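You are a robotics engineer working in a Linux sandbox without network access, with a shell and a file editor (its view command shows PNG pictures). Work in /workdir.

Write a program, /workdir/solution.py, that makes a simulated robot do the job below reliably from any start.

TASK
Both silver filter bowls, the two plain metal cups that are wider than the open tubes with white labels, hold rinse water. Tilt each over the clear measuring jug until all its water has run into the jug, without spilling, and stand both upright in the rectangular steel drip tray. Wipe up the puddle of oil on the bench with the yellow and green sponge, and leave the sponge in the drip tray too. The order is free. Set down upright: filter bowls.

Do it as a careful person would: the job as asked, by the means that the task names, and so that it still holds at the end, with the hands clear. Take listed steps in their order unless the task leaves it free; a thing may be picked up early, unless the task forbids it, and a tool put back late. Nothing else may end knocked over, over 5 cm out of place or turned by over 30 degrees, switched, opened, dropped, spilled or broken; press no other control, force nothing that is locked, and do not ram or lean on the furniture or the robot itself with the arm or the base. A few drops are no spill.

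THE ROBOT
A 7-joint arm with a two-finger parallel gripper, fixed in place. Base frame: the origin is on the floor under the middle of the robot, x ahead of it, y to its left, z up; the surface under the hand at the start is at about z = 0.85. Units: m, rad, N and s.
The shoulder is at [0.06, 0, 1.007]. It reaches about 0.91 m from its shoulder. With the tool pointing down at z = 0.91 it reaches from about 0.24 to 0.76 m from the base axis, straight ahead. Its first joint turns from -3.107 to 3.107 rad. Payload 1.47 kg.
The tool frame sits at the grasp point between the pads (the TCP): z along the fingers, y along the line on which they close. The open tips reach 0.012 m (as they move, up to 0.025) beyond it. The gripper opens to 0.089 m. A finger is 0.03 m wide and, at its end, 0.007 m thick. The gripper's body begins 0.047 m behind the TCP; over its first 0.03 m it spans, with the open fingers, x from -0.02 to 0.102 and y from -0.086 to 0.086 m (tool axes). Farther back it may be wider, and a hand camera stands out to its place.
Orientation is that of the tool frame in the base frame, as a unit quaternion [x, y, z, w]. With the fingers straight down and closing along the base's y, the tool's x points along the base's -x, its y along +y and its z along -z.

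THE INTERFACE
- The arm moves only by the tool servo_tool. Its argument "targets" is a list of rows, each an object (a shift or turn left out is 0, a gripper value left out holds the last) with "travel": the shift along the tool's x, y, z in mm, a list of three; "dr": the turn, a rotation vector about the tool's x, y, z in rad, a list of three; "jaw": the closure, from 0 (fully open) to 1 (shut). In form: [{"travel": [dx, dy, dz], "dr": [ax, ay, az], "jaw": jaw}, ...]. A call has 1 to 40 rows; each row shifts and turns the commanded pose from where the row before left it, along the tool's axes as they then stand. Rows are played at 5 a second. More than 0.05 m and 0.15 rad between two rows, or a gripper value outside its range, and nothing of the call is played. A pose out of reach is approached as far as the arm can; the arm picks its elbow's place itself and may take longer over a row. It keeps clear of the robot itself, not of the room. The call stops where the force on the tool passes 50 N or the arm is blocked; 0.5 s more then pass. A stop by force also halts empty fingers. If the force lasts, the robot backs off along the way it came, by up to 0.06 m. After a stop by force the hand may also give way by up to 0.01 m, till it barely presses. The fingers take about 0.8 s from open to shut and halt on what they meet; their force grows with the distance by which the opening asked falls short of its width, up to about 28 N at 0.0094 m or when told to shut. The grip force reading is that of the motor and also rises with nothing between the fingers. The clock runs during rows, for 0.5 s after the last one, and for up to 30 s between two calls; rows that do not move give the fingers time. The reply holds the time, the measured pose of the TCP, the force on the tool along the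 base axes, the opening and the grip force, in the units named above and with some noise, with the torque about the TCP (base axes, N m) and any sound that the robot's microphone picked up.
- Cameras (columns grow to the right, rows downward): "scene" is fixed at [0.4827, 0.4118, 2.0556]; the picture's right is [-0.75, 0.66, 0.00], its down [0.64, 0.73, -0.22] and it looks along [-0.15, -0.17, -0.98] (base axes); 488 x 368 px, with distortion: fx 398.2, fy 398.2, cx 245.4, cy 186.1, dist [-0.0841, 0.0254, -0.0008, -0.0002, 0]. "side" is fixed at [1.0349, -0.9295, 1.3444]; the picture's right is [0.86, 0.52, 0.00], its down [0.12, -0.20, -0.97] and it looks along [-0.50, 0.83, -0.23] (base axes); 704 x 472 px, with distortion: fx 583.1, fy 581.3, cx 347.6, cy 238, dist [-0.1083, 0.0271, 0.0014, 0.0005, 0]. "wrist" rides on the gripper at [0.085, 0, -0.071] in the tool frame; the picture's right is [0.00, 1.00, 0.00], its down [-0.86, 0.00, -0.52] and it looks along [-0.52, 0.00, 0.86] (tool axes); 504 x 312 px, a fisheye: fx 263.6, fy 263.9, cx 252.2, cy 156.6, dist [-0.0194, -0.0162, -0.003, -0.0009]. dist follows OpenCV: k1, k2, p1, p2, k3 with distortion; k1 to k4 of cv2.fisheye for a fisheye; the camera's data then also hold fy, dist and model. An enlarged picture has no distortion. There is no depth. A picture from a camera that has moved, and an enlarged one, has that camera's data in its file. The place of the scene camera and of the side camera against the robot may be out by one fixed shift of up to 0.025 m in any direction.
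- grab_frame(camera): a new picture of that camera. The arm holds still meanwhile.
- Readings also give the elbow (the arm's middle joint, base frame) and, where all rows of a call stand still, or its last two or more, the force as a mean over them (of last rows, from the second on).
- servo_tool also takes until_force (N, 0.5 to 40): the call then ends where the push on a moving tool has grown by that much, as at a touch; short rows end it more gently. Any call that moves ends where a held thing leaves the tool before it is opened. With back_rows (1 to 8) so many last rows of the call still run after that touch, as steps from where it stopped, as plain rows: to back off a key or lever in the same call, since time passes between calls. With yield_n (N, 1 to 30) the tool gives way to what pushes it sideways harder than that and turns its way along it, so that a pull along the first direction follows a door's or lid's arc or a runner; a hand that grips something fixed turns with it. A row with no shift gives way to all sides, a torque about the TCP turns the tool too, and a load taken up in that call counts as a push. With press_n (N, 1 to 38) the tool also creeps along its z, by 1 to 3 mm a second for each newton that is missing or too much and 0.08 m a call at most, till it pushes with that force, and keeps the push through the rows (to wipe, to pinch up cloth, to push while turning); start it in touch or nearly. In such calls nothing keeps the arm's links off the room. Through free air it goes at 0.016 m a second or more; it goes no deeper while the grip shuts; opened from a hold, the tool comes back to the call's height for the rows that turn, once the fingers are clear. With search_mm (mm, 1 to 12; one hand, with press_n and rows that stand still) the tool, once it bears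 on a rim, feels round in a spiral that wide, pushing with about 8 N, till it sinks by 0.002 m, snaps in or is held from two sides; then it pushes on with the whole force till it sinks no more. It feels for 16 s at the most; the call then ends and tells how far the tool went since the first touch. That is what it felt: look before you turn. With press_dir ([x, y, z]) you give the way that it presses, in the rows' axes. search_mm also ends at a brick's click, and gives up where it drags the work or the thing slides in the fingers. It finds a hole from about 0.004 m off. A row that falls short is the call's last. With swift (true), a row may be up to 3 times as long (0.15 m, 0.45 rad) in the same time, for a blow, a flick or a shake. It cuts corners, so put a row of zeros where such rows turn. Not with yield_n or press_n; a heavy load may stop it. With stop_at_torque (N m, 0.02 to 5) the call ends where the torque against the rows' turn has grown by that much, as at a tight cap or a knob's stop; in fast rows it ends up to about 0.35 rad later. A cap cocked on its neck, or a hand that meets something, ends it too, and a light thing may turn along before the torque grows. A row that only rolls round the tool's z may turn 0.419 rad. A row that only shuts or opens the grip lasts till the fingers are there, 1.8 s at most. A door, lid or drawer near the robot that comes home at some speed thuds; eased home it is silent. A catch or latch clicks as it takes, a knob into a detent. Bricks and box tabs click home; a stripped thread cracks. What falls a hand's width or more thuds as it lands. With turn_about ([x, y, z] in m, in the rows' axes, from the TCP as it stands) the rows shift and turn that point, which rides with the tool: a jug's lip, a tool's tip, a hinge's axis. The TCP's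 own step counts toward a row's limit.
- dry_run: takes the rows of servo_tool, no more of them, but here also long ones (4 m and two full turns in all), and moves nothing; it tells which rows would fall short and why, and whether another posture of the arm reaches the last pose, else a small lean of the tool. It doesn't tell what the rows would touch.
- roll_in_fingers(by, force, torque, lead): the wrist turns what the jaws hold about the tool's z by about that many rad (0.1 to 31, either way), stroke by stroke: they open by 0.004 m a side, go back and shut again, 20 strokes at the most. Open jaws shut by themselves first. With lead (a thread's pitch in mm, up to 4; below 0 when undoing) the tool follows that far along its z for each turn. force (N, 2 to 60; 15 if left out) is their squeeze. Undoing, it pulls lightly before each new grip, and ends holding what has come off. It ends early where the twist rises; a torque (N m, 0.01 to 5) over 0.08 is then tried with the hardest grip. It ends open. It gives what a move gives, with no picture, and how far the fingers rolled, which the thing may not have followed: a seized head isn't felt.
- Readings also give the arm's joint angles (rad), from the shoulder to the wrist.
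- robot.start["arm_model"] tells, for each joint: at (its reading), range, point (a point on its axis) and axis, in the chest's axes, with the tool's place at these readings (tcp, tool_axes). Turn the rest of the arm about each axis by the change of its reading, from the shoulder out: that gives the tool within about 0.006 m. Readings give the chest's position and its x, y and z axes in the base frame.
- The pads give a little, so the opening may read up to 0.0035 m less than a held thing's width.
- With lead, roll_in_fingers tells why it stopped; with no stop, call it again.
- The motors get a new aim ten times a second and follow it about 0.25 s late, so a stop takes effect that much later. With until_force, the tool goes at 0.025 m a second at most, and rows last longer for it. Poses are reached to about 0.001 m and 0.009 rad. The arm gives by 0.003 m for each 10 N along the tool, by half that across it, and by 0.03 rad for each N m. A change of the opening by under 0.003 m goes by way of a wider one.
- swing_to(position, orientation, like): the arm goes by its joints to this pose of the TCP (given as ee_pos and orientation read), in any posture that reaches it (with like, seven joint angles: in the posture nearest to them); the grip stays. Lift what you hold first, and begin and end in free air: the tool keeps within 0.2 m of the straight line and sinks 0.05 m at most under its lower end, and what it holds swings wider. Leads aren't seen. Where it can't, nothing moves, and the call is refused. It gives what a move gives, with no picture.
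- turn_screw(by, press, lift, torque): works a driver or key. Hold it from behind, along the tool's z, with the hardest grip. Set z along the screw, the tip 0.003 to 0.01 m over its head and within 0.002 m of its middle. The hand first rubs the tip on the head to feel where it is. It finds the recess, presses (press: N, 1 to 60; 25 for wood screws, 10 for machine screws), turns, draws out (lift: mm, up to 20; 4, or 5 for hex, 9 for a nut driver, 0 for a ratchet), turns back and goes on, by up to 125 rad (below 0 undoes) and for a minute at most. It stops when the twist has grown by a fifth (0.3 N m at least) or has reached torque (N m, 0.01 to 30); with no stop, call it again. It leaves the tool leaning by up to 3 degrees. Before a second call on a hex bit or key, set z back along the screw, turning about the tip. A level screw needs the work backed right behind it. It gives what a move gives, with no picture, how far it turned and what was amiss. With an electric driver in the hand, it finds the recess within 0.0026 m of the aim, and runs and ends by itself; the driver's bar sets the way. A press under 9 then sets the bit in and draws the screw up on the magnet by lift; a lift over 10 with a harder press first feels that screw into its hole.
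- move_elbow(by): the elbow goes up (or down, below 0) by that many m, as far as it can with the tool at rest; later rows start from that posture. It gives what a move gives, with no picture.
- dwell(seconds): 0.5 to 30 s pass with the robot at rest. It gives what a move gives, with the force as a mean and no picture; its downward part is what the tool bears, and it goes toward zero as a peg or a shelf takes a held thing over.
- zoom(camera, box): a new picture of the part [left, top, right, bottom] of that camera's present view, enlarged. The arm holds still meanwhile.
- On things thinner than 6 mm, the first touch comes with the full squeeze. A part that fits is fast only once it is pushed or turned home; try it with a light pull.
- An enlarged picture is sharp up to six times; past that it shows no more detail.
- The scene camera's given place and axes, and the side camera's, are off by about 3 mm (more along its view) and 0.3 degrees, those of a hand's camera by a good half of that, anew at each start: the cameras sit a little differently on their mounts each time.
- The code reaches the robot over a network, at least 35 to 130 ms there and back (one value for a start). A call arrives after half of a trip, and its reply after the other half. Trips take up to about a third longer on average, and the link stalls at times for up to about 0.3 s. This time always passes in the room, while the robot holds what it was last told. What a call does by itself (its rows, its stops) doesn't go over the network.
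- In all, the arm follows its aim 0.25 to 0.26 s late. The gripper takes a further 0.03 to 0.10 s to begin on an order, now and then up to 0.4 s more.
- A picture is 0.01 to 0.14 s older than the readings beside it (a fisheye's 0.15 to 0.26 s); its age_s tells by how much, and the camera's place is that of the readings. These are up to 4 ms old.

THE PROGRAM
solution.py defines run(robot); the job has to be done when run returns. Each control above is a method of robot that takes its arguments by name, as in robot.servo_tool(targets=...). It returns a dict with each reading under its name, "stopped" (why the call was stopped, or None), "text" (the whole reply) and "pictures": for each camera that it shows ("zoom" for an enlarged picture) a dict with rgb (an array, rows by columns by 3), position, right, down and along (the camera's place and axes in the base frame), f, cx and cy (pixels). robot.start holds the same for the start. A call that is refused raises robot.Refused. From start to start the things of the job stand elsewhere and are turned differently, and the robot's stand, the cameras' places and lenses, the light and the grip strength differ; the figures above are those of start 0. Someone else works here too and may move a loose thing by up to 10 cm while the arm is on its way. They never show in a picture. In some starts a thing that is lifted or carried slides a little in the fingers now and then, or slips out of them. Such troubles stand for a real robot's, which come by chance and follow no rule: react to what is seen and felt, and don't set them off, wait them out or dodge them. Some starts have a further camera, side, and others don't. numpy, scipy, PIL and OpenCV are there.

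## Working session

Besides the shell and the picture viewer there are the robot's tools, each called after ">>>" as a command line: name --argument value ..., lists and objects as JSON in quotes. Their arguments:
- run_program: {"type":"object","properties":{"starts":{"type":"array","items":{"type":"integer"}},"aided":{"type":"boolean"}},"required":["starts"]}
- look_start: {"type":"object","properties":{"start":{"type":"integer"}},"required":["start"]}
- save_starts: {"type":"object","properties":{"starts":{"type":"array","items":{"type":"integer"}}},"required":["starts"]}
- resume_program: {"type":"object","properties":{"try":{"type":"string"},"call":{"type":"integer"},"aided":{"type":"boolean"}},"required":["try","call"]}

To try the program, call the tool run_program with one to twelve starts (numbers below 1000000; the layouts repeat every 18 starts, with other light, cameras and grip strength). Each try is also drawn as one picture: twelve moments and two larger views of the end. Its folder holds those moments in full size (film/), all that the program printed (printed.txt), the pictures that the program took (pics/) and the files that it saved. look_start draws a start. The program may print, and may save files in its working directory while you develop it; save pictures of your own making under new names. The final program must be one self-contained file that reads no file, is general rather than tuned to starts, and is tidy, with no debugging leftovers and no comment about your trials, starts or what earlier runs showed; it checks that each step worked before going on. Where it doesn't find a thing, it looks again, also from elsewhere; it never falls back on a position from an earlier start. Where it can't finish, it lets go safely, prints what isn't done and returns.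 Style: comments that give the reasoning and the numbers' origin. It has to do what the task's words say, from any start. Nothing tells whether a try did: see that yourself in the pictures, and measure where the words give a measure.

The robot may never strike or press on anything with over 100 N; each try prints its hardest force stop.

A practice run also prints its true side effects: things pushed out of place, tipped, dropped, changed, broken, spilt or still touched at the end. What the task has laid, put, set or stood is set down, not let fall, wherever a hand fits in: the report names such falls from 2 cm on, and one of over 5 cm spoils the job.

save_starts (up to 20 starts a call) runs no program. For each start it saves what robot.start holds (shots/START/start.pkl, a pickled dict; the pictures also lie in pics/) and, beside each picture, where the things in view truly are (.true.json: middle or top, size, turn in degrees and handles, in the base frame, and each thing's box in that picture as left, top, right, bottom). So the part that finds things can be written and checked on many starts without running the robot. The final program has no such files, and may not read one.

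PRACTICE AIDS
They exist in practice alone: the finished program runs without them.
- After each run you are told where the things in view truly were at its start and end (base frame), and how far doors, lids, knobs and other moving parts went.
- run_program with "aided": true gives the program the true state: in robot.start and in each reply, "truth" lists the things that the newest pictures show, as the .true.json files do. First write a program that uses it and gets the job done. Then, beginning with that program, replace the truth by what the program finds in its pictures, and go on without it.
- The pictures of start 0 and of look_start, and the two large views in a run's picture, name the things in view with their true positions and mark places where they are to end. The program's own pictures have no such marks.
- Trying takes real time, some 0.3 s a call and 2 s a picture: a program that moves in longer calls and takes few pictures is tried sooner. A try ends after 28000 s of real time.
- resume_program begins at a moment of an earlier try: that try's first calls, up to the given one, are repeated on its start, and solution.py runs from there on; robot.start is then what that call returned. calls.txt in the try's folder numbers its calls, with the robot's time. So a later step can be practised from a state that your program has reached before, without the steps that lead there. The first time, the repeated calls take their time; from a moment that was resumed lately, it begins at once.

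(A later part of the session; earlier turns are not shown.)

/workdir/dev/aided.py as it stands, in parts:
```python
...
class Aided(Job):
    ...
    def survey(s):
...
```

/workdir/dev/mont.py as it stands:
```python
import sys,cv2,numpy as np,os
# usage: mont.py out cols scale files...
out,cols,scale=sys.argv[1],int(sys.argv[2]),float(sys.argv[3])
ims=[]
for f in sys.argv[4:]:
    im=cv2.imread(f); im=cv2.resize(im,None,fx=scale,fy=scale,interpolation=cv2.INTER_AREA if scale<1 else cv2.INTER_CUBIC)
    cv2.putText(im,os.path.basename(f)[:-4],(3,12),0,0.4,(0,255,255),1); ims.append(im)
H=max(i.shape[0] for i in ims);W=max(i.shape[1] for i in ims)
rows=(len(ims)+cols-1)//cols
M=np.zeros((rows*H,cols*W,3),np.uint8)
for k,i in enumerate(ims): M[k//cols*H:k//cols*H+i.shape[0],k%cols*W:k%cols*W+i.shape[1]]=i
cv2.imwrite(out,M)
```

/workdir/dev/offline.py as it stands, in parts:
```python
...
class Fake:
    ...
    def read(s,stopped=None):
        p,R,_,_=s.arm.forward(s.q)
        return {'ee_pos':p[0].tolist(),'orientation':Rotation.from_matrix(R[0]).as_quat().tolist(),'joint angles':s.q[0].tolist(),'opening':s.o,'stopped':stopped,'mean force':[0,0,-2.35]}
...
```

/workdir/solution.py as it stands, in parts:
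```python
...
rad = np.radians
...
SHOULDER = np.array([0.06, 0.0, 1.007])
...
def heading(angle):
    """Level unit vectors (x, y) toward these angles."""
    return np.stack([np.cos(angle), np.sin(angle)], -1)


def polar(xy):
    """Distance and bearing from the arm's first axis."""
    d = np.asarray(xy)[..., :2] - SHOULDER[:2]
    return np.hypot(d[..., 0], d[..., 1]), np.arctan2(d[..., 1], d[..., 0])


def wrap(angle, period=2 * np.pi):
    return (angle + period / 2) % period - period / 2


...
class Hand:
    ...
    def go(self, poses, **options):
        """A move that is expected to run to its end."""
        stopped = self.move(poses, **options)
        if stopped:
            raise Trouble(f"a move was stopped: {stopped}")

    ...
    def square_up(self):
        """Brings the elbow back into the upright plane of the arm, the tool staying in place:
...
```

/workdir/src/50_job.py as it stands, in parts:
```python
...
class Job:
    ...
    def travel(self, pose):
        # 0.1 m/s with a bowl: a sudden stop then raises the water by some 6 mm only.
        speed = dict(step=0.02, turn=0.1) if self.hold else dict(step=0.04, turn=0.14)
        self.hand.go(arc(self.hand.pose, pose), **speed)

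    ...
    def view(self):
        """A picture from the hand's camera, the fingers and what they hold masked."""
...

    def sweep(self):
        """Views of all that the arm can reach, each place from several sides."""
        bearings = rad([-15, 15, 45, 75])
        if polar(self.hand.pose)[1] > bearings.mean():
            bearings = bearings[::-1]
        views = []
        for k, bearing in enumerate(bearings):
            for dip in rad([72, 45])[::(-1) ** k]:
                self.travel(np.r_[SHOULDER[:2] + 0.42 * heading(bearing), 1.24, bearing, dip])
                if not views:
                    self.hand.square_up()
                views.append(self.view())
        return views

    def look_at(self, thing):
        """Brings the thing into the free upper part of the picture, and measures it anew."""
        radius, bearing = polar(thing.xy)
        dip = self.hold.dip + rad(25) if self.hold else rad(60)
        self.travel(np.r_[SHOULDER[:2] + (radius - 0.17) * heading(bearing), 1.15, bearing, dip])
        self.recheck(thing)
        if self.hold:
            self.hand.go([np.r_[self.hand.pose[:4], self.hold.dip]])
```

```bash
cd /workdir && python - <<'EOF'
import re
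s=open('src/50_job.py').read()
old=s[s.index("    def sweep(self):"):s.index("    def look_at(self, thing):")]
new='''    def sweep(self):
        """Views of all that the arm can reach, each place from several sides. They are taken
        at the height at which the hand starts, 0.1 m over the tallest thing."""
        stations = [(0.42, bearing, 72) for bearing in (80, 55, 30, 5, -20)]
        stations += [(0.52, bearing, 38) for bearing in (-20, 5, 30, 55, 80)]
        if polar(self.hand.pose)[1] < rad(30):
            stations = stations[4::-1] + stations[:4:-1]
        views = []
        self.hand.go([np.r_[self.hand.pose[:2], max(self.hand.pose[2], 1.2), self.hand.pose[3:]]])
        for radius, bearing, dip in stations:
            place = SHOULDER[:2] + radius * heading(rad(bearing))
            self.travel(np.r_[place, 1.24, rad(bearing), rad(dip)])
            if not views:
                self.hand.square_up()
            views.append(self.view())
        return views

'''
open('src/50_job.py','w').write(s.replace(old,new))
EOF
cat > dev/collect2.py <<'EOF'
def run(robot):
    j=Aided(robot)
    _,b=polar(j.hand.pose);j.hand.pose[3]=b+wrap(j.hand.pose[3]-b)
    j.survey()
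    print([(t.kind,t.xy.round(3).tolist()) for t in j.things])
    pickle.dump(j.rec,open('rec.pkl','wb'))
EOF
cat src/*.py dev/aided.py dev/collect2.py > solution.py; python -c "import solution"
```

```text
(no output)
```

>>> run_program --starts '[27,28,29,30,31,32,33,34,35]' --aided true

```text
start 27: the program ran to its end; ended at 37 s after 33 calls; force stops 0; side effects: sponge was laid on the spill, not wiped over it; picture: runs/009_start27/film.png
truly, at the start (base frame, m): filter bowl middle [0.524, 0.182, 0.91], turned -58.0 degrees; measuring jug middle [0.445, 0.077, 0.922], turned -38.0 degrees; drip tray top [0.74, -0.15, 0.854], turned 152.0 degrees; filter bowl middle [0.37, 0.226, 0.91], turned -25.0 degrees; sponge middle [0.59, 0.474, 0.866]
truly, at the end (base frame, m): filter bowl middle [0.524, 0.182, 0.91], turned -58.0 degrees; measuring jug middle [0.445, 0.077, 0.922], turned -38.0 degrees; drip tray top [0.74, -0.15, 0.854], turned 152.0 degrees; filter bowl middle [0.37, 0.226, 0.91], turned -25.0 degrees; sponge middle [0.59, 0.474, 0.866]; microfibre cloth middle [0.286, 0.679, 0.853], its own corners [[0.137, 0.674, 0.853], [0.285, 0.533, 0.853], [0.427, 0.682, 0.853], [0.279, 0.823, 0.854]], 100% lying open
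oil 499 [0.58198196 0.29909218]
[('bowl', [0.524, 0.182]), ('jug', [0.445, 0.077]), ('tray', [0.74, -0.15]), ('bowl', [0.37, 0.226]), ('sponge', [0.59, 0.474]), ('housing', [0.806, 0.191]), ('dish', [0.452, 0.538])]

start 28: the program ran to its end; ended at 35 s after 33 calls; force stops 0; side effects: sponge was laid on the spill, not wiped over it; picture: runs/009_start28/film.png
truly, at the start (base frame, m): filter bowl middle [0.434, 0.095, 0.91], turned -63.0 degrees; measuring jug middle [0.576, 0.067, 0.922], turned 45.0 degrees; drip tray top [0.735, -0.113, 0.854], turned -45.0 degrees; filter bowl middle [0.414, 0.28, 0.91], turned -5.0 degrees; sponge middle [0.566, 0.434, 0.866]
truly, at the end (base frame, m): filter bowl middle [0.434, 0.095, 0.91], turned -63.0 degrees; measuring jug middle [0.576, 0.067, 0.922], turned 45.0 degrees; drip tray top [0.735, -0.113, 0.854], turned -45.0 degrees; filter bowl middle [0.414, 0.28, 0.91], turned -5.0 degrees; sponge middle [0.566, 0.434, 0.866]; drip tray middle [0.735, -0.113, 0.875], turned -45.0 degrees
oil 509 [0.58182318 0.30364833]
[('bowl', [0.434, 0.095]), ('jug', [0.576, 0.067]), ('tray', [0.735, -0.113]), ('bowl', [0.414, 0.28]), ('sponge', [0.566, 0.434]), ('dish', [0.452, 0.538]), ('housing', [0.806, 0.191])]

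start 29: the program ran to its end; ended at 39 s after 33 calls; force stops 0; side effects: sponge was laid on the spill, not wiped over it; picture: runs/009_start29/film.png
truly, at the start (base frame, m): filter bowl middle [0.257, 0.195, 0.91], turned 116.0 degrees; measuring jug middle [0.5, 0.047, 0.922], turned 45.0 degrees; drip tray top [0.656, -0.133, 0.854], turned -62.0 degrees; filter bowl middle [0.281, 0.376, 0.91], turned 27.0 degrees; sponge middle [0.438, 0.396, 0.866]
truly, at the end (base frame, m): filter bowl middle [0.257, 0.195, 0.91], turned 116.0 degrees; measuring jug middle [0.5, 0.047, 0.922], turned 45.0 degrees; drip tray top [0.656, -0.133, 0.854], turned -62.0 degrees; filter bowl middle [0.281, 0.376, 0.91], turned 27.0 degrees; sponge middle [0.438, 0.396, 0.866]; drip tray middle [0.656, -0.133, 0.875], turned -62.0 degrees
oil 522 [0.51978161 0.29537931]
[('bowl', [0.257, 0.195]), ('jug', [0.5, 0.047]), ('tray', [0.656, -0.133]), ('bowl', [0.281, 0.376]), ('sponge', [0.438, 0.396]), ('housing', [0.735, 0.191]), ('dish', [0.382, 0.538]), ('tube', [0.831, 0.004])]

start 30: the program ran to its end; ended at 39 s after 33 calls; force stops 0; side effects: sponge was laid on the spill, not wiped over it; picture: runs/009_start30/film.png
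truly, at the start (base frame, m): filter bowl middle [0.274, 0.313, 0.91], turned 4.0 degrees; measuring jug middle [0.541, 0.102, 0.922], turned 45.0 degrees; drip tray top [0.699, -0.123, 0.854], turned 126.0 degrees; filter bowl middle [0.387, 0.113, 0.91], turned 50.0 degrees; sponge middle [0.324, 0.491, 0.866]
truly, at the end (base frame, m): filter bowl middle [0.274, 0.313, 0.91], turned 4.0 degrees; measuring jug middle [0.541, 0.102, 0.922], turned 45.0 degrees; drip tray top [0.699, -0.123, 0.854], turned 126.0 degrees; filter bowl middle [0.387, 0.113, 0.91], turned 50.0 degrees; sponge middle [0.324, 0.491, 0.866]; drip tray middle [0.699, -0.123, 0.875], turned 126.0 degrees
oil 522 [0.55578736 0.33262069]
[('bowl', [0.274, 0.313]), ('jug', [0.541, 0.102]), ('tray', [0.699, -0.123]), ('bowl', [0.387, 0.113]), ('sponge', [0.324, 0.491]), ('dish', [0.417, 0.573]), ('housing', [0.771, 0.227]), ('tube', [0.866, 0.039])]

start 31: the program ran to its end; ended at 40 s after 33 calls; force stops 0; side effects: sponge was laid on the spill, not wiped over it; picture: runs/009_start31/film.png
truly, at the start (base frame, m): filter bowl middle [0.411, 0.238, 0.91], turned -175.0 degrees; measuring jug middle [0.484, 0.041, 0.922], turned -22.0 degrees; drip tray top [0.75, -0.191, 0.854], turned -42.0 degrees; filter bowl middle [0.254, 0.347, 0.91], turned 21.0 degrees; sponge middle [0.474, 0.361, 0.866]
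truly, at the end (base frame, m): filter bowl middle [0.411, 0.238, 0.91], turned -175.0 degrees; measuring jug middle [0.484, 0.041, 0.922], turned -22.0 degrees; drip tray top [0.75, -0.191, 0.854], turned -42.0 degrees; filter bowl middle [0.254, 0.347, 0.91], turned 21.0 degrees; sponge middle [0.474, 0.361, 0.866]; drip tray middle [0.75, -0.191, 0.875], turned -42.0 degrees
oil 504 [0.54450595 0.26919048]
[('bowl', [0.411, 0.238]), ('jug', [0.484, 0.041]), ('tray', [0.75, -0.191]), ('bowl', [0.254, 0.347]), ('sponge', [0.474, 0.361]), ('housing', [0.771, 0.156]), ('dish', [0.417, 0.502]), ('tube', [0.866, -0.031])]

start 32: the program ran to its end; ended at 37 s after 33 calls; force stops 0; side effects: sponge was laid on the spill, not wiped over it; picture: runs/009_start32/film.png
truly, at the start (base frame, m): filter bowl middle [0.255, 0.262, 0.91], turned 134.0 degrees; measuring jug middle [0.541, 0.102, 0.922], turned 45.0 degrees; drip tray top [0.66, -0.093, 0.854], turned 139.0 degrees; filter bowl middle [0.374, 0.346, 0.91], turned -40.0 degrees; sponge middle [0.571, 0.466, 0.866]
truly, at the end (base frame, m): filter bowl middle [0.255, 0.262, 0.91], turned 134.0 degrees; measuring jug middle [0.541, 0.102, 0.922], turned 45.0 degrees; drip tray top [0.66, -0.093, 0.854], turned 139.0 degrees; filter bowl middle [0.374, 0.346, 0.91], turned -40.0 degrees; sponge middle [0.571, 0.466, 0.866]; microfibre cloth middle [0.251, 0.715, 0.853], its own corners [[0.102, 0.71, 0.853], [0.25, 0.569, 0.853], [0.392, 0.717, 0.853], [0.244, 0.858, 0.854]], 100% lying open
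oil 475 [0.54404842 0.33665684]
[('bowl', [0.255, 0.262]), ('jug', [0.541, 0.102]), ('tray', [0.66, -0.093]), ('bowl', [0.374, 0.346]), ('sponge', [0.571, 0.466]), ('housing', [0.771, 0.226]), ('tube', [0.866, 0.039]), ('dish', [0.417, 0.573])]

start 33: the program ran to its end; ended at 38 s after 33 calls; force stops 0; side effects: sponge was laid on the spill, not wiped over it; picture: runs/009_start33/film.png
truly, at the start (base frame, m): filter bowl middle [0.363, 0.303, 0.91], turned 52.0 degrees; measuring jug middle [0.505, 0.067, 0.922], turned 45.0 degrees; drip tray top [0.663, -0.189, 0.854], turned -44.0 degrees; filter bowl middle [0.291, 0.247, 0.91], turned -47.0 degrees; sponge middle [0.591, 0.393, 0.866]
truly, at the end (base frame, m): filter bowl middle [0.363, 0.303, 0.91], turned 52.0 degrees; measuring jug middle [0.505, 0.067, 0.922], turned 45.0 degrees; drip tray top [0.663, -0.189, 0.854], turned -44.0 degrees; filter bowl middle [0.291, 0.247, 0.91], turned -47.0 degrees; sponge middle [0.591, 0.393, 0.866]; microfibre cloth middle [0.215, 0.679, 0.853], its own corners [[0.066, 0.674, 0.853], [0.214, 0.533, 0.853], [0.357, 0.682, 0.853], [0.209, 0.823, 0.854]], 100% lying open; nut middle [0.363, 0.544, 0.868], turned -45.0 degrees; nut middle [0.39, 0.518, 0.868], turned -5.0 degrees; steel parts dish middle [0.382, 0.537, 0.871], turned -45.0 degrees; nut middle [0.391, 0.545, 0.868], turned -25.0 degrees
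truly, parts that move: tare key slides from 0 (shut) to 2 (open) mm: -0 at the start, -0 to -0 on the way, -0 at the end
oil 509 [0.53120629 0.29055796]
[('bowl', [0.363, 0.303]), ('jug', [0.505, 0.067]), ('tray', [0.663, -0.189]), ('bowl', [0.291, 0.247]), ('sponge', [0.591, 0.393]), ('dish', [0.382, 0.537]), ('housing', [0.735, 0.191]), ('tube', [0.831, 0.004])]

start 34: the program ran to its end; ended at 35 s after 33 calls; force stops 0; side effects: sponge was laid on the spill, not wiped over it; picture: runs/009_start34/film.png
truly, at the start (base frame, m): filter bowl middle [0.4, 0.265, 0.91], turned 141.0 degrees; measuring jug middle [0.444, 0.064, 0.922], turned -136.0 degrees; drip tray top [0.649, -0.076, 0.854], turned -44.0 degrees; filter bowl middle [0.167, 0.363, 0.91], turned -77.0 degrees; sponge middle [0.403, 0.431, 0.866]
truly, at the end (base frame, m): filter bowl middle [0.4, 0.265, 0.91], turned 141.0 degrees; measuring jug middle [0.444, 0.064, 0.922], turned -136.0 degrees; drip tray top [0.649, -0.076, 0.854], turned -44.0 degrees; filter bowl middle [0.167, 0.363, 0.91], turned -77.0 degrees; sponge middle [0.403, 0.431, 0.866]; nut middle [0.328, 0.58, 0.868], turned -45.0 degrees; nut middle [0.355, 0.553, 0.868], turned -5.0 degrees; steel parts dish middle [0.346, 0.573, 0.871], turned -45.0 degrees; nut middle [0.355, 0.581, 0.868], turned -25.0 degrees; microfibre cloth middle [0.18, 0.715, 0.853], its own corners [[0.031, 0.71, 0.853], [0.179, 0.569, 0.853], [0.321, 0.717, 0.853], [0.173, 0.858, 0.854]], 100% lying open
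truly, parts that move: tare key slides from 0 (shut) to 2 (open) mm: -0 at the start, -0 to -0 on the way, -0 at the end
oil 492 [0.4757439  0.33632317]
[('bowl', [0.4, 0.265]), ('jug', [0.444, 0.064]), ('tray', [0.649, -0.076]), ('bowl', [0.167, 0.363]), ('sponge', [0.403, 0.431]), ('dish', [0.346, 0.573]), ('housing', [0.7, 0.227]), ('tube', [0.795, 0.039])]

start 35: the program ran to its end; ended at 39 s after 33 calls; force stops 0; side effects: sponge was laid on the spill, not wiped over it; picture: runs/009_start35/film.png
truly, at the start (base frame, m): filter bowl middle [0.303, 0.142, 0.91], turned 149.0 degrees; measuring jug middle [0.456, 0.06, 0.922], turned -49.0 degrees; drip tray top [0.674, -0.102, 0.854], turned 134.0 degrees; filter bowl middle [0.159, 0.424, 0.91], turned 152.0 degrees; sponge middle [0.403, 0.431, 0.866]
truly, at the end (base frame, m): filter bowl middle [0.303, 0.142, 0.91], turned 149.0 degrees; measuring jug middle [0.456, 0.06, 0.922], turned -49.0 degrees; drip tray top [0.674, -0.102, 0.854], turned 134.0 degrees; filter bowl middle [0.159, 0.424, 0.91], turned 152.0 degrees; sponge middle [0.403, 0.431, 0.866]; drip tray middle [0.674, -0.102, 0.875], turned 134.0 degrees
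truly, parts that move: tare key slides from 0 (shut) to 2 (open) mm: -0 at the start, -0 to -0 on the way, -0 at the end
oil 501 [0.47681437 0.33522156]
[('bowl', [0.303, 0.142]), ('jug', [0.456, 0.06]), ('tray', [0.674, -0.102]), ('bowl', [0.159, 0.424]), ('sponge', [0.403, 0.431]), ('housing', [0.7, 0.227]), ('dish', [0.346, 0.573]), ('tube', [0.795, 0.039])]
```

>>> run_program --starts '[36,37,38,39,40,41,42,43,44]' --aided true

```text
start 36: the program ran to its end; ended at 35 s after 31 calls; force stops 0; side effects: sponge was laid on the spill, not wiped over it; picture: runs/010_start36/film.png
truly, at the start (base frame, m): filter bowl middle [0.285, 0.412, 0.91], turned 42.0 degrees; measuring jug middle [0.354, 0.184, 0.922], turned 48.0 degrees; drip tray top [0.578, -0.066, 0.854], turned 45.0 degrees; filter bowl middle [0.073, 0.368, 0.91], turned -14.0 degrees; sponge middle [0.52, 0.481, 0.866]
truly, at the end (base frame, m): filter bowl middle [0.285, 0.412, 0.91], turned 42.0 degrees; measuring jug middle [0.354, 0.184, 0.922], turned 48.0 degrees; drip tray top [0.578, -0.066, 0.854], turned 45.0 degrees; filter bowl middle [0.073, 0.368, 0.91], turned -14.0 degrees; sponge middle [0.52, 0.481, 0.866]; drip tray middle [0.578, -0.066, 0.875], turned 45.0 degrees
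truly, parts that move: tare key slides from 0 (shut) to 2 (open) mm: -0 at the start, -0 to -0 on the way, -0 at the end
oil 498 [0.47659036 0.33565663]
[('bowl', [0.285, 0.412]), ('jug', [0.354, 0.184]), ('tray', [0.578, -0.066]), ('bowl', [0.073, 0.368]), ('sponge', [0.52, 0.481]), ('housing', [0.7, 0.227]), ('dish', [0.346, 0.573]), ('tube', [0.795, 0.039])]

start 37: the program ran to its end; ended at 36 s after 33 calls; force stops 0; side effects: sponge was laid on the spill, not wiped over it; picture: runs/010_start37/film.png
truly, at the start (base frame, m): filter bowl middle [0.328, 0.194, 0.91], turned -54.0 degrees; measuring jug middle [0.531, 0.048, 0.922], turned -154.0 degrees; drip tray top [0.723, -0.181, 0.854], turned 141.0 degrees; filter bowl middle [0.233, 0.312, 0.91], turned -54.0 degrees; sponge middle [0.462, 0.488, 0.866]
truly, at the end (base frame, m): filter bowl middle [0.328, 0.194, 0.91], turned -54.0 degrees; measuring jug middle [0.531, 0.048, 0.922], turned -154.0 degrees; drip tray top [0.723, -0.181, 0.854], turned 141.0 degrees; filter bowl middle [0.233, 0.312, 0.91], turned -54.0 degrees; sponge middle [0.462, 0.488, 0.866]; nut middle [0.328, 0.58, 0.868], turned -45.0 degrees; nut middle [0.355, 0.553, 0.868], turned -5.0 degrees; steel parts dish middle [0.346, 0.573, 0.871], turned -45.0 degrees; nut middle [0.355, 0.581, 0.868], turned -25.0 degrees; microfibre cloth middle [0.18, 0.715, 0.853], its own corners [[0.031, 0.71, 0.853], [0.179, 0.569, 0.853], [0.321, 0.717, 0.853], [0.173, 0.858, 0.854]], 100% lying open
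oil 482 [0.47660166 0.33440664]
[('bowl', [0.328, 0.194]), ('jug', [0.531, 0.048]), ('tray', [0.723, -0.181]), ('bowl', [0.233, 0.312]), ('sponge', [0.462, 0.488]), ('dish', [0.346, 0.573]), ('housing', [0.7, 0.227]), ('tube', [0.795, 0.039])]

start 38: the program ran to its end; ended at 35 s after 33 calls; force stops 0; side effects: sponge was laid on the spill, not wiped over it; picture: runs/010_start38/film.png
truly, at the start (base frame, m): filter bowl middle [0.438, 0.179, 0.91], turned 115.0 degrees; measuring jug middle [0.505, 0.067, 0.922], turned 45.0 degrees; drip tray top [0.668, -0.141, 0.854], turned -67.0 degrees; filter bowl middle [0.325, 0.246, 0.91], turned 161.0 degrees; sponge middle [0.318, 0.419, 0.866]
truly, at the end (base frame, m): filter bowl middle [0.438, 0.179, 0.91], turned 115.0 degrees; measuring jug middle [0.505, 0.067, 0.922], turned 45.0 degrees; drip tray top [0.668, -0.141, 0.854], turned -67.0 degrees; filter bowl middle [0.325, 0.246, 0.91], turned 161.0 degrees; sponge middle [0.318, 0.419, 0.866]; microfibre cloth middle [0.215, 0.679, 0.853], its own corners [[0.066, 0.674, 0.853], [0.214, 0.533, 0.853], [0.357, 0.682, 0.853], [0.209, 0.823, 0.854]], 100% lying open; nut middle [0.363, 0.544, 0.868], turned -45.0 degrees; nut middle [0.39, 0.518, 0.868], turned -5.0 degrees; steel parts dish middle [0.382, 0.537, 0.871], turned -45.0 degrees; nut middle [0.391, 0.545, 0.868], turned -25.0 degrees
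truly, parts that move: tare key slides from 0 (shut) to 2 (open) mm: -0 at the start, -0 to -0 on the way, -0 at the end
oil 492 [0.51061585 0.30015244]
[('bowl', [0.438, 0.179]), ('jug', [0.505, 0.067]), ('tray', [0.668, -0.141]), ('bowl', [0.325, 0.246]), ('sponge', [0.318, 0.419]), ('dish', [0.382, 0.537]), ('housing', [0.735, 0.191]), ('tube', [0.831, 0.004])]

start 39: the program ran to its end; ended at 39 s after 33 calls; force stops 0; side effects: sponge was laid on the spill, not wiped over it; picture: runs/010_start39/film.png
truly, at the start (base frame, m): filter bowl middle [0.406, 0.225, 0.91], turned 138.0 degrees; measuring jug middle [0.45, 0.04, 0.922], turned 23.0 degrees; drip tray top [0.665, -0.113, 0.854], turned -45.0 degrees; filter bowl middle [0.232, 0.344, 0.91], turned 41.0 degrees; sponge middle [0.258, 0.465, 0.866]
truly, at the end (base frame, m): filter bowl middle [0.406, 0.225, 0.91], turned 138.0 degrees; measuring jug middle [0.45, 0.04, 0.922], turned 23.0 degrees; drip tray top [0.665, -0.113, 0.854], turned -45.0 degrees; filter bowl middle [0.232, 0.344, 0.91], turned 41.0 degrees; sponge middle [0.258, 0.465, 0.866]; drip tray middle [0.665, -0.113, 0.875], turned -45.0 degrees
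oil 578 [0.49797924 0.3286609 ]
[('bowl', [0.406, 0.225]), ('jug', [0.45, 0.04]), ('tray', [0.665, -0.113]), ('bowl', [0.232, 0.344]), ('sponge', [0.258, 0.465]), ('housing', [0.735, 0.191]), ('dish', [0.382, 0.537]), ('tube', [0.831, 0.004])]

start 40: the program ran to its end; ended at 38 s after 33 calls; force stops 0; side effects: sponge was laid on the spill, not wiped over it; picture: runs/010_start40/film.png
truly, at the start (base frame, m): filter bowl middle [0.303, 0.116, 0.91], turned -51.0 degrees; measuring jug middle [0.559, 0.007, 0.922], turned 17.0 degrees; drip tray top [0.719, -0.245, 0.854], turned -43.0 degrees; filter bowl middle [0.182, 0.42, 0.91], turned 47.0 degrees; sponge middle [0.524, 0.461, 0.866]
truly, at the end (base frame, m): filter bowl middle [0.303, 0.116, 0.91], turned -51.0 degrees; measuring jug middle [0.559, 0.007, 0.922], turned 17.0 degrees; drip tray top [0.719, -0.245, 0.854], turned -43.0 degrees; filter bowl middle [0.182, 0.42, 0.91], turned 47.0 degrees; sponge middle [0.524, 0.461, 0.866]; drip tray middle [0.719, -0.245, 0.875], turned -43.0 degrees
truly, parts that move: tare key slides from 0 (shut) to 2 (open) mm: -0 at the start, -0 to -0 on the way, -0 at the end
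oil 479 [0.47682463 0.33682046]
[('bowl', [0.303, 0.116]), ('jug', [0.559, 0.007]), ('tray', [0.719, -0.245]), ('bowl', [0.182, 0.42]), ('sponge', [0.524, 0.461]), ('housing', [0.7, 0.227]), ('dish', [0.346, 0.573]), ('tube', [0.795, 0.039])]

start 41: the program ran to its end; ended at 35 s after 33 calls; force stops 0; side effects: sponge was laid on the spill, not wiped over it; picture: runs/010_start41/film.png
truly, at the start (base frame, m): filter bowl middle [0.254, 0.219, 0.91], turned -89.0 degrees; measuring jug middle [0.443, 0.029, 0.922], turned 44.0 degrees; drip tray top [0.695, -0.261, 0.854], turned 120.0 degrees; filter bowl middle [0.138, 0.303, 0.91], turned -28.0 degrees; sponge middle [0.587, 0.309, 0.866]; nut middle [0.355, 0.482, 0.868], turned -5.0 degrees
truly, at the end (base frame, m): filter bowl middle [0.254, 0.219, 0.91], turned -89.0 degrees; measuring jug middle [0.443, 0.029, 0.922], turned 44.0 degrees; drip tray top [0.695, -0.261, 0.854], turned 120.0 degrees; filter bowl middle [0.138, 0.303, 0.91], turned -28.0 degrees; sponge middle [0.587, 0.309, 0.866]; microfibre cloth middle [0.18, 0.644, 0.853], its own corners [[0.031, 0.639, 0.853], [0.179, 0.498, 0.853], [0.321, 0.647, 0.853], [0.173, 0.788, 0.854]], 100% lying open; nut middle [0.328, 0.509, 0.868], turned -45.0 degrees; steel parts dish middle [0.346, 0.502, 0.871], turned -45.0 degrees; bath lid middle [0.383, 0.822, 1.046], turned -45.0 degrees
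truly, parts that move: tare key slides from 0 (shut) to 2 (open) mm: -0 at the start, -0 to -0 on the way, -0 at the end
oil 494 [0.50127935 0.24531377]
[('bowl', [0.254, 0.219]), ('jug', [0.443, 0.029]), ('tray', [0.695, -0.261]), ('bowl', [0.138, 0.303]), ('sponge', [0.587, 0.309]), ('dish', [0.346, 0.502]), ('housing', [0.7, 0.156]), ('tube', [0.796, -0.032])]

start 42: the program ran to its end; ended at 39 s after 33 calls; force stops 0; side effects: sponge was laid on the spill, not wiped over it; picture: runs/010_start42/film.png
truly, at the start (base frame, m): filter bowl middle [0.414, 0.123, 0.91], turned -161.0 degrees; measuring jug middle [0.557, -0.022, 0.922], turned 61.0 degrees; drip tray top [0.754, -0.213, 0.854], turned -134.0 degrees; filter bowl middle [0.331, 0.308, 0.91], turned 23.0 degrees; sponge middle [0.53, 0.406, 0.866]
truly, at the end (base frame, m): filter bowl middle [0.414, 0.123, 0.91], turned -161.0 degrees; measuring jug middle [0.557, -0.022, 0.922], turned 61.0 degrees; drip tray top [0.754, -0.213, 0.854], turned -134.0 degrees; filter bowl middle [0.331, 0.308, 0.91], turned 23.0 degrees; sponge middle [0.53, 0.406, 0.866]; microfibre cloth middle [0.25, 0.644, 0.853], its own corners [[0.101, 0.639, 0.853], [0.249, 0.498, 0.853], [0.392, 0.647, 0.853], [0.244, 0.788, 0.854]], 100% lying open; nut middle [0.399, 0.509, 0.868], turned -45.0 degrees
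truly, parts that move: tare key slides from 0 (shut) to 2 (open) mm: -0 at the start, -0 to -0 on the way, -0 at the end
oil 558 [0.54919892 0.20219892]
[('bowl', [0.414, 0.123]), ('jug', [0.557, -0.022]), ('tray', [0.754, -0.213]), ('bowl', [0.331, 0.308]), ('sponge', [0.53, 0.406]), ('dish', [0.417, 0.502]), ('housing', [0.771, 0.156]), ('tube', [0.866, -0.031])]

start 43: the program ran to its end; ended at 38 s after 33 calls; force stops 0; side effects: sponge was laid on the spill, not wiped over it; picture: runs/010_start43/film.png
truly, at the start (base frame, m): filter bowl middle [0.376, 0.12, 0.91], turned -25.0 degrees; measuring jug middle [0.541, 0.032, 0.922], turned 45.0 degrees; drip tray top [0.755, -0.225, 0.854], turned 155.0 degrees; filter bowl middle [0.269, 0.269, 0.91], turned -174.0 degrees; sponge middle [0.541, 0.411, 0.866]
truly, at the end (base frame, m): filter bowl middle [0.376, 0.12, 0.91], turned -25.0 degrees; measuring jug middle [0.541, 0.032, 0.922], turned 45.0 degrees; drip tray top [0.755, -0.225, 0.854], turned 155.0 degrees; filter bowl middle [0.269, 0.269, 0.91], turned -174.0 degrees; sponge middle [0.541, 0.411, 0.866]; drip tray middle [0.755, -0.225, 0.875], turned 155.0 degrees
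oil 504 [0.5461369  0.25221429]
[('bowl', [0.376, 0.12]), ('jug', [0.541, 0.032]), ('tray', [0.755, -0.225]), ('bowl', [0.269, 0.269]), ('sponge', [0.541, 0.411]), ('housing', [0.771, 0.156]), ('dish', [0.417, 0.502]), ('tube', [0.866, -0.031])]

start 44: the program ran to its end; ended at 39 s after 33 calls; force stops 0; side effects: sponge was laid on the spill, not wiped over it; picture: runs/010_start44/film.png
truly, at the start (base frame, m): filter bowl middle [0.382, 0.154, 0.91], turned -77.0 degrees; measuring jug middle [0.505, 0.067, 0.922], turned 45.0 degrees; drip tray top [0.666, -0.147, 0.854], turned 141.0 degrees; filter bowl middle [0.259, 0.224, 0.91], turned 59.0 degrees; sponge middle [0.532, 0.475, 0.866]
truly, at the end (base frame, m): filter bowl middle [0.382, 0.154, 0.91], turned -77.0 degrees; measuring jug middle [0.505, 0.067, 0.922], turned 45.0 degrees; drip tray top [0.666, -0.147, 0.854], turned 141.0 degrees; filter bowl middle [0.259, 0.224, 0.91], turned 59.0 degrees; sponge middle [0.532, 0.475, 0.866]; microfibre cloth middle [0.215, 0.679, 0.853], its own corners [[0.066, 0.674, 0.853], [0.214, 0.533, 0.853], [0.357, 0.682, 0.853], [0.209, 0.823, 0.854]], 100% lying open; nut middle [0.363, 0.545, 0.868], turned -45.0 degrees; nut middle [0.39, 0.518, 0.868], turned -5.0 degrees; steel parts dish middle [0.382, 0.538, 0.871], turned -45.0 degrees; nut middle [0.391, 0.545, 0.868], turned -25.0 degrees
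truly, parts that move: tare key slides from 0 (shut) to 2 (open) mm: -0 at the start, -0 to -0 on the way, -0 at the end
oil 496 [0.50846371 0.30116734]
[('bowl', [0.382, 0.154]), ('jug', [0.505, 0.067]), ('tray', [0.666, -0.147]), ('bowl', [0.259, 0.224]), ('sponge', [0.532, 0.475]), ('dish', [0.382, 0.538]), ('housing', [0.735, 0.191]), ('tube', [0.831, 0.004])]
```

```bash
cd /workdir && ls runs/009_start33/pics | head -20; python dev/mont.py dev/m.png 3 1 $(ls runs/009_start33/pics/*wrist.png | tail -10)
```

```text
000_scene.json
000_scene.png
000_side.json
000_side.png
000_wrist.json
000_wrist.png
007_wrist.json
007_wrist.png
011_wrist.json
011_wrist.png
014_wrist.json
014_wrist.png
018_wrist.json
018_wrist.png
021_wrist.json
021_wrist.png
025_wrist.json
025_wrist.png
028_wrist.json
028_wrist.png
```

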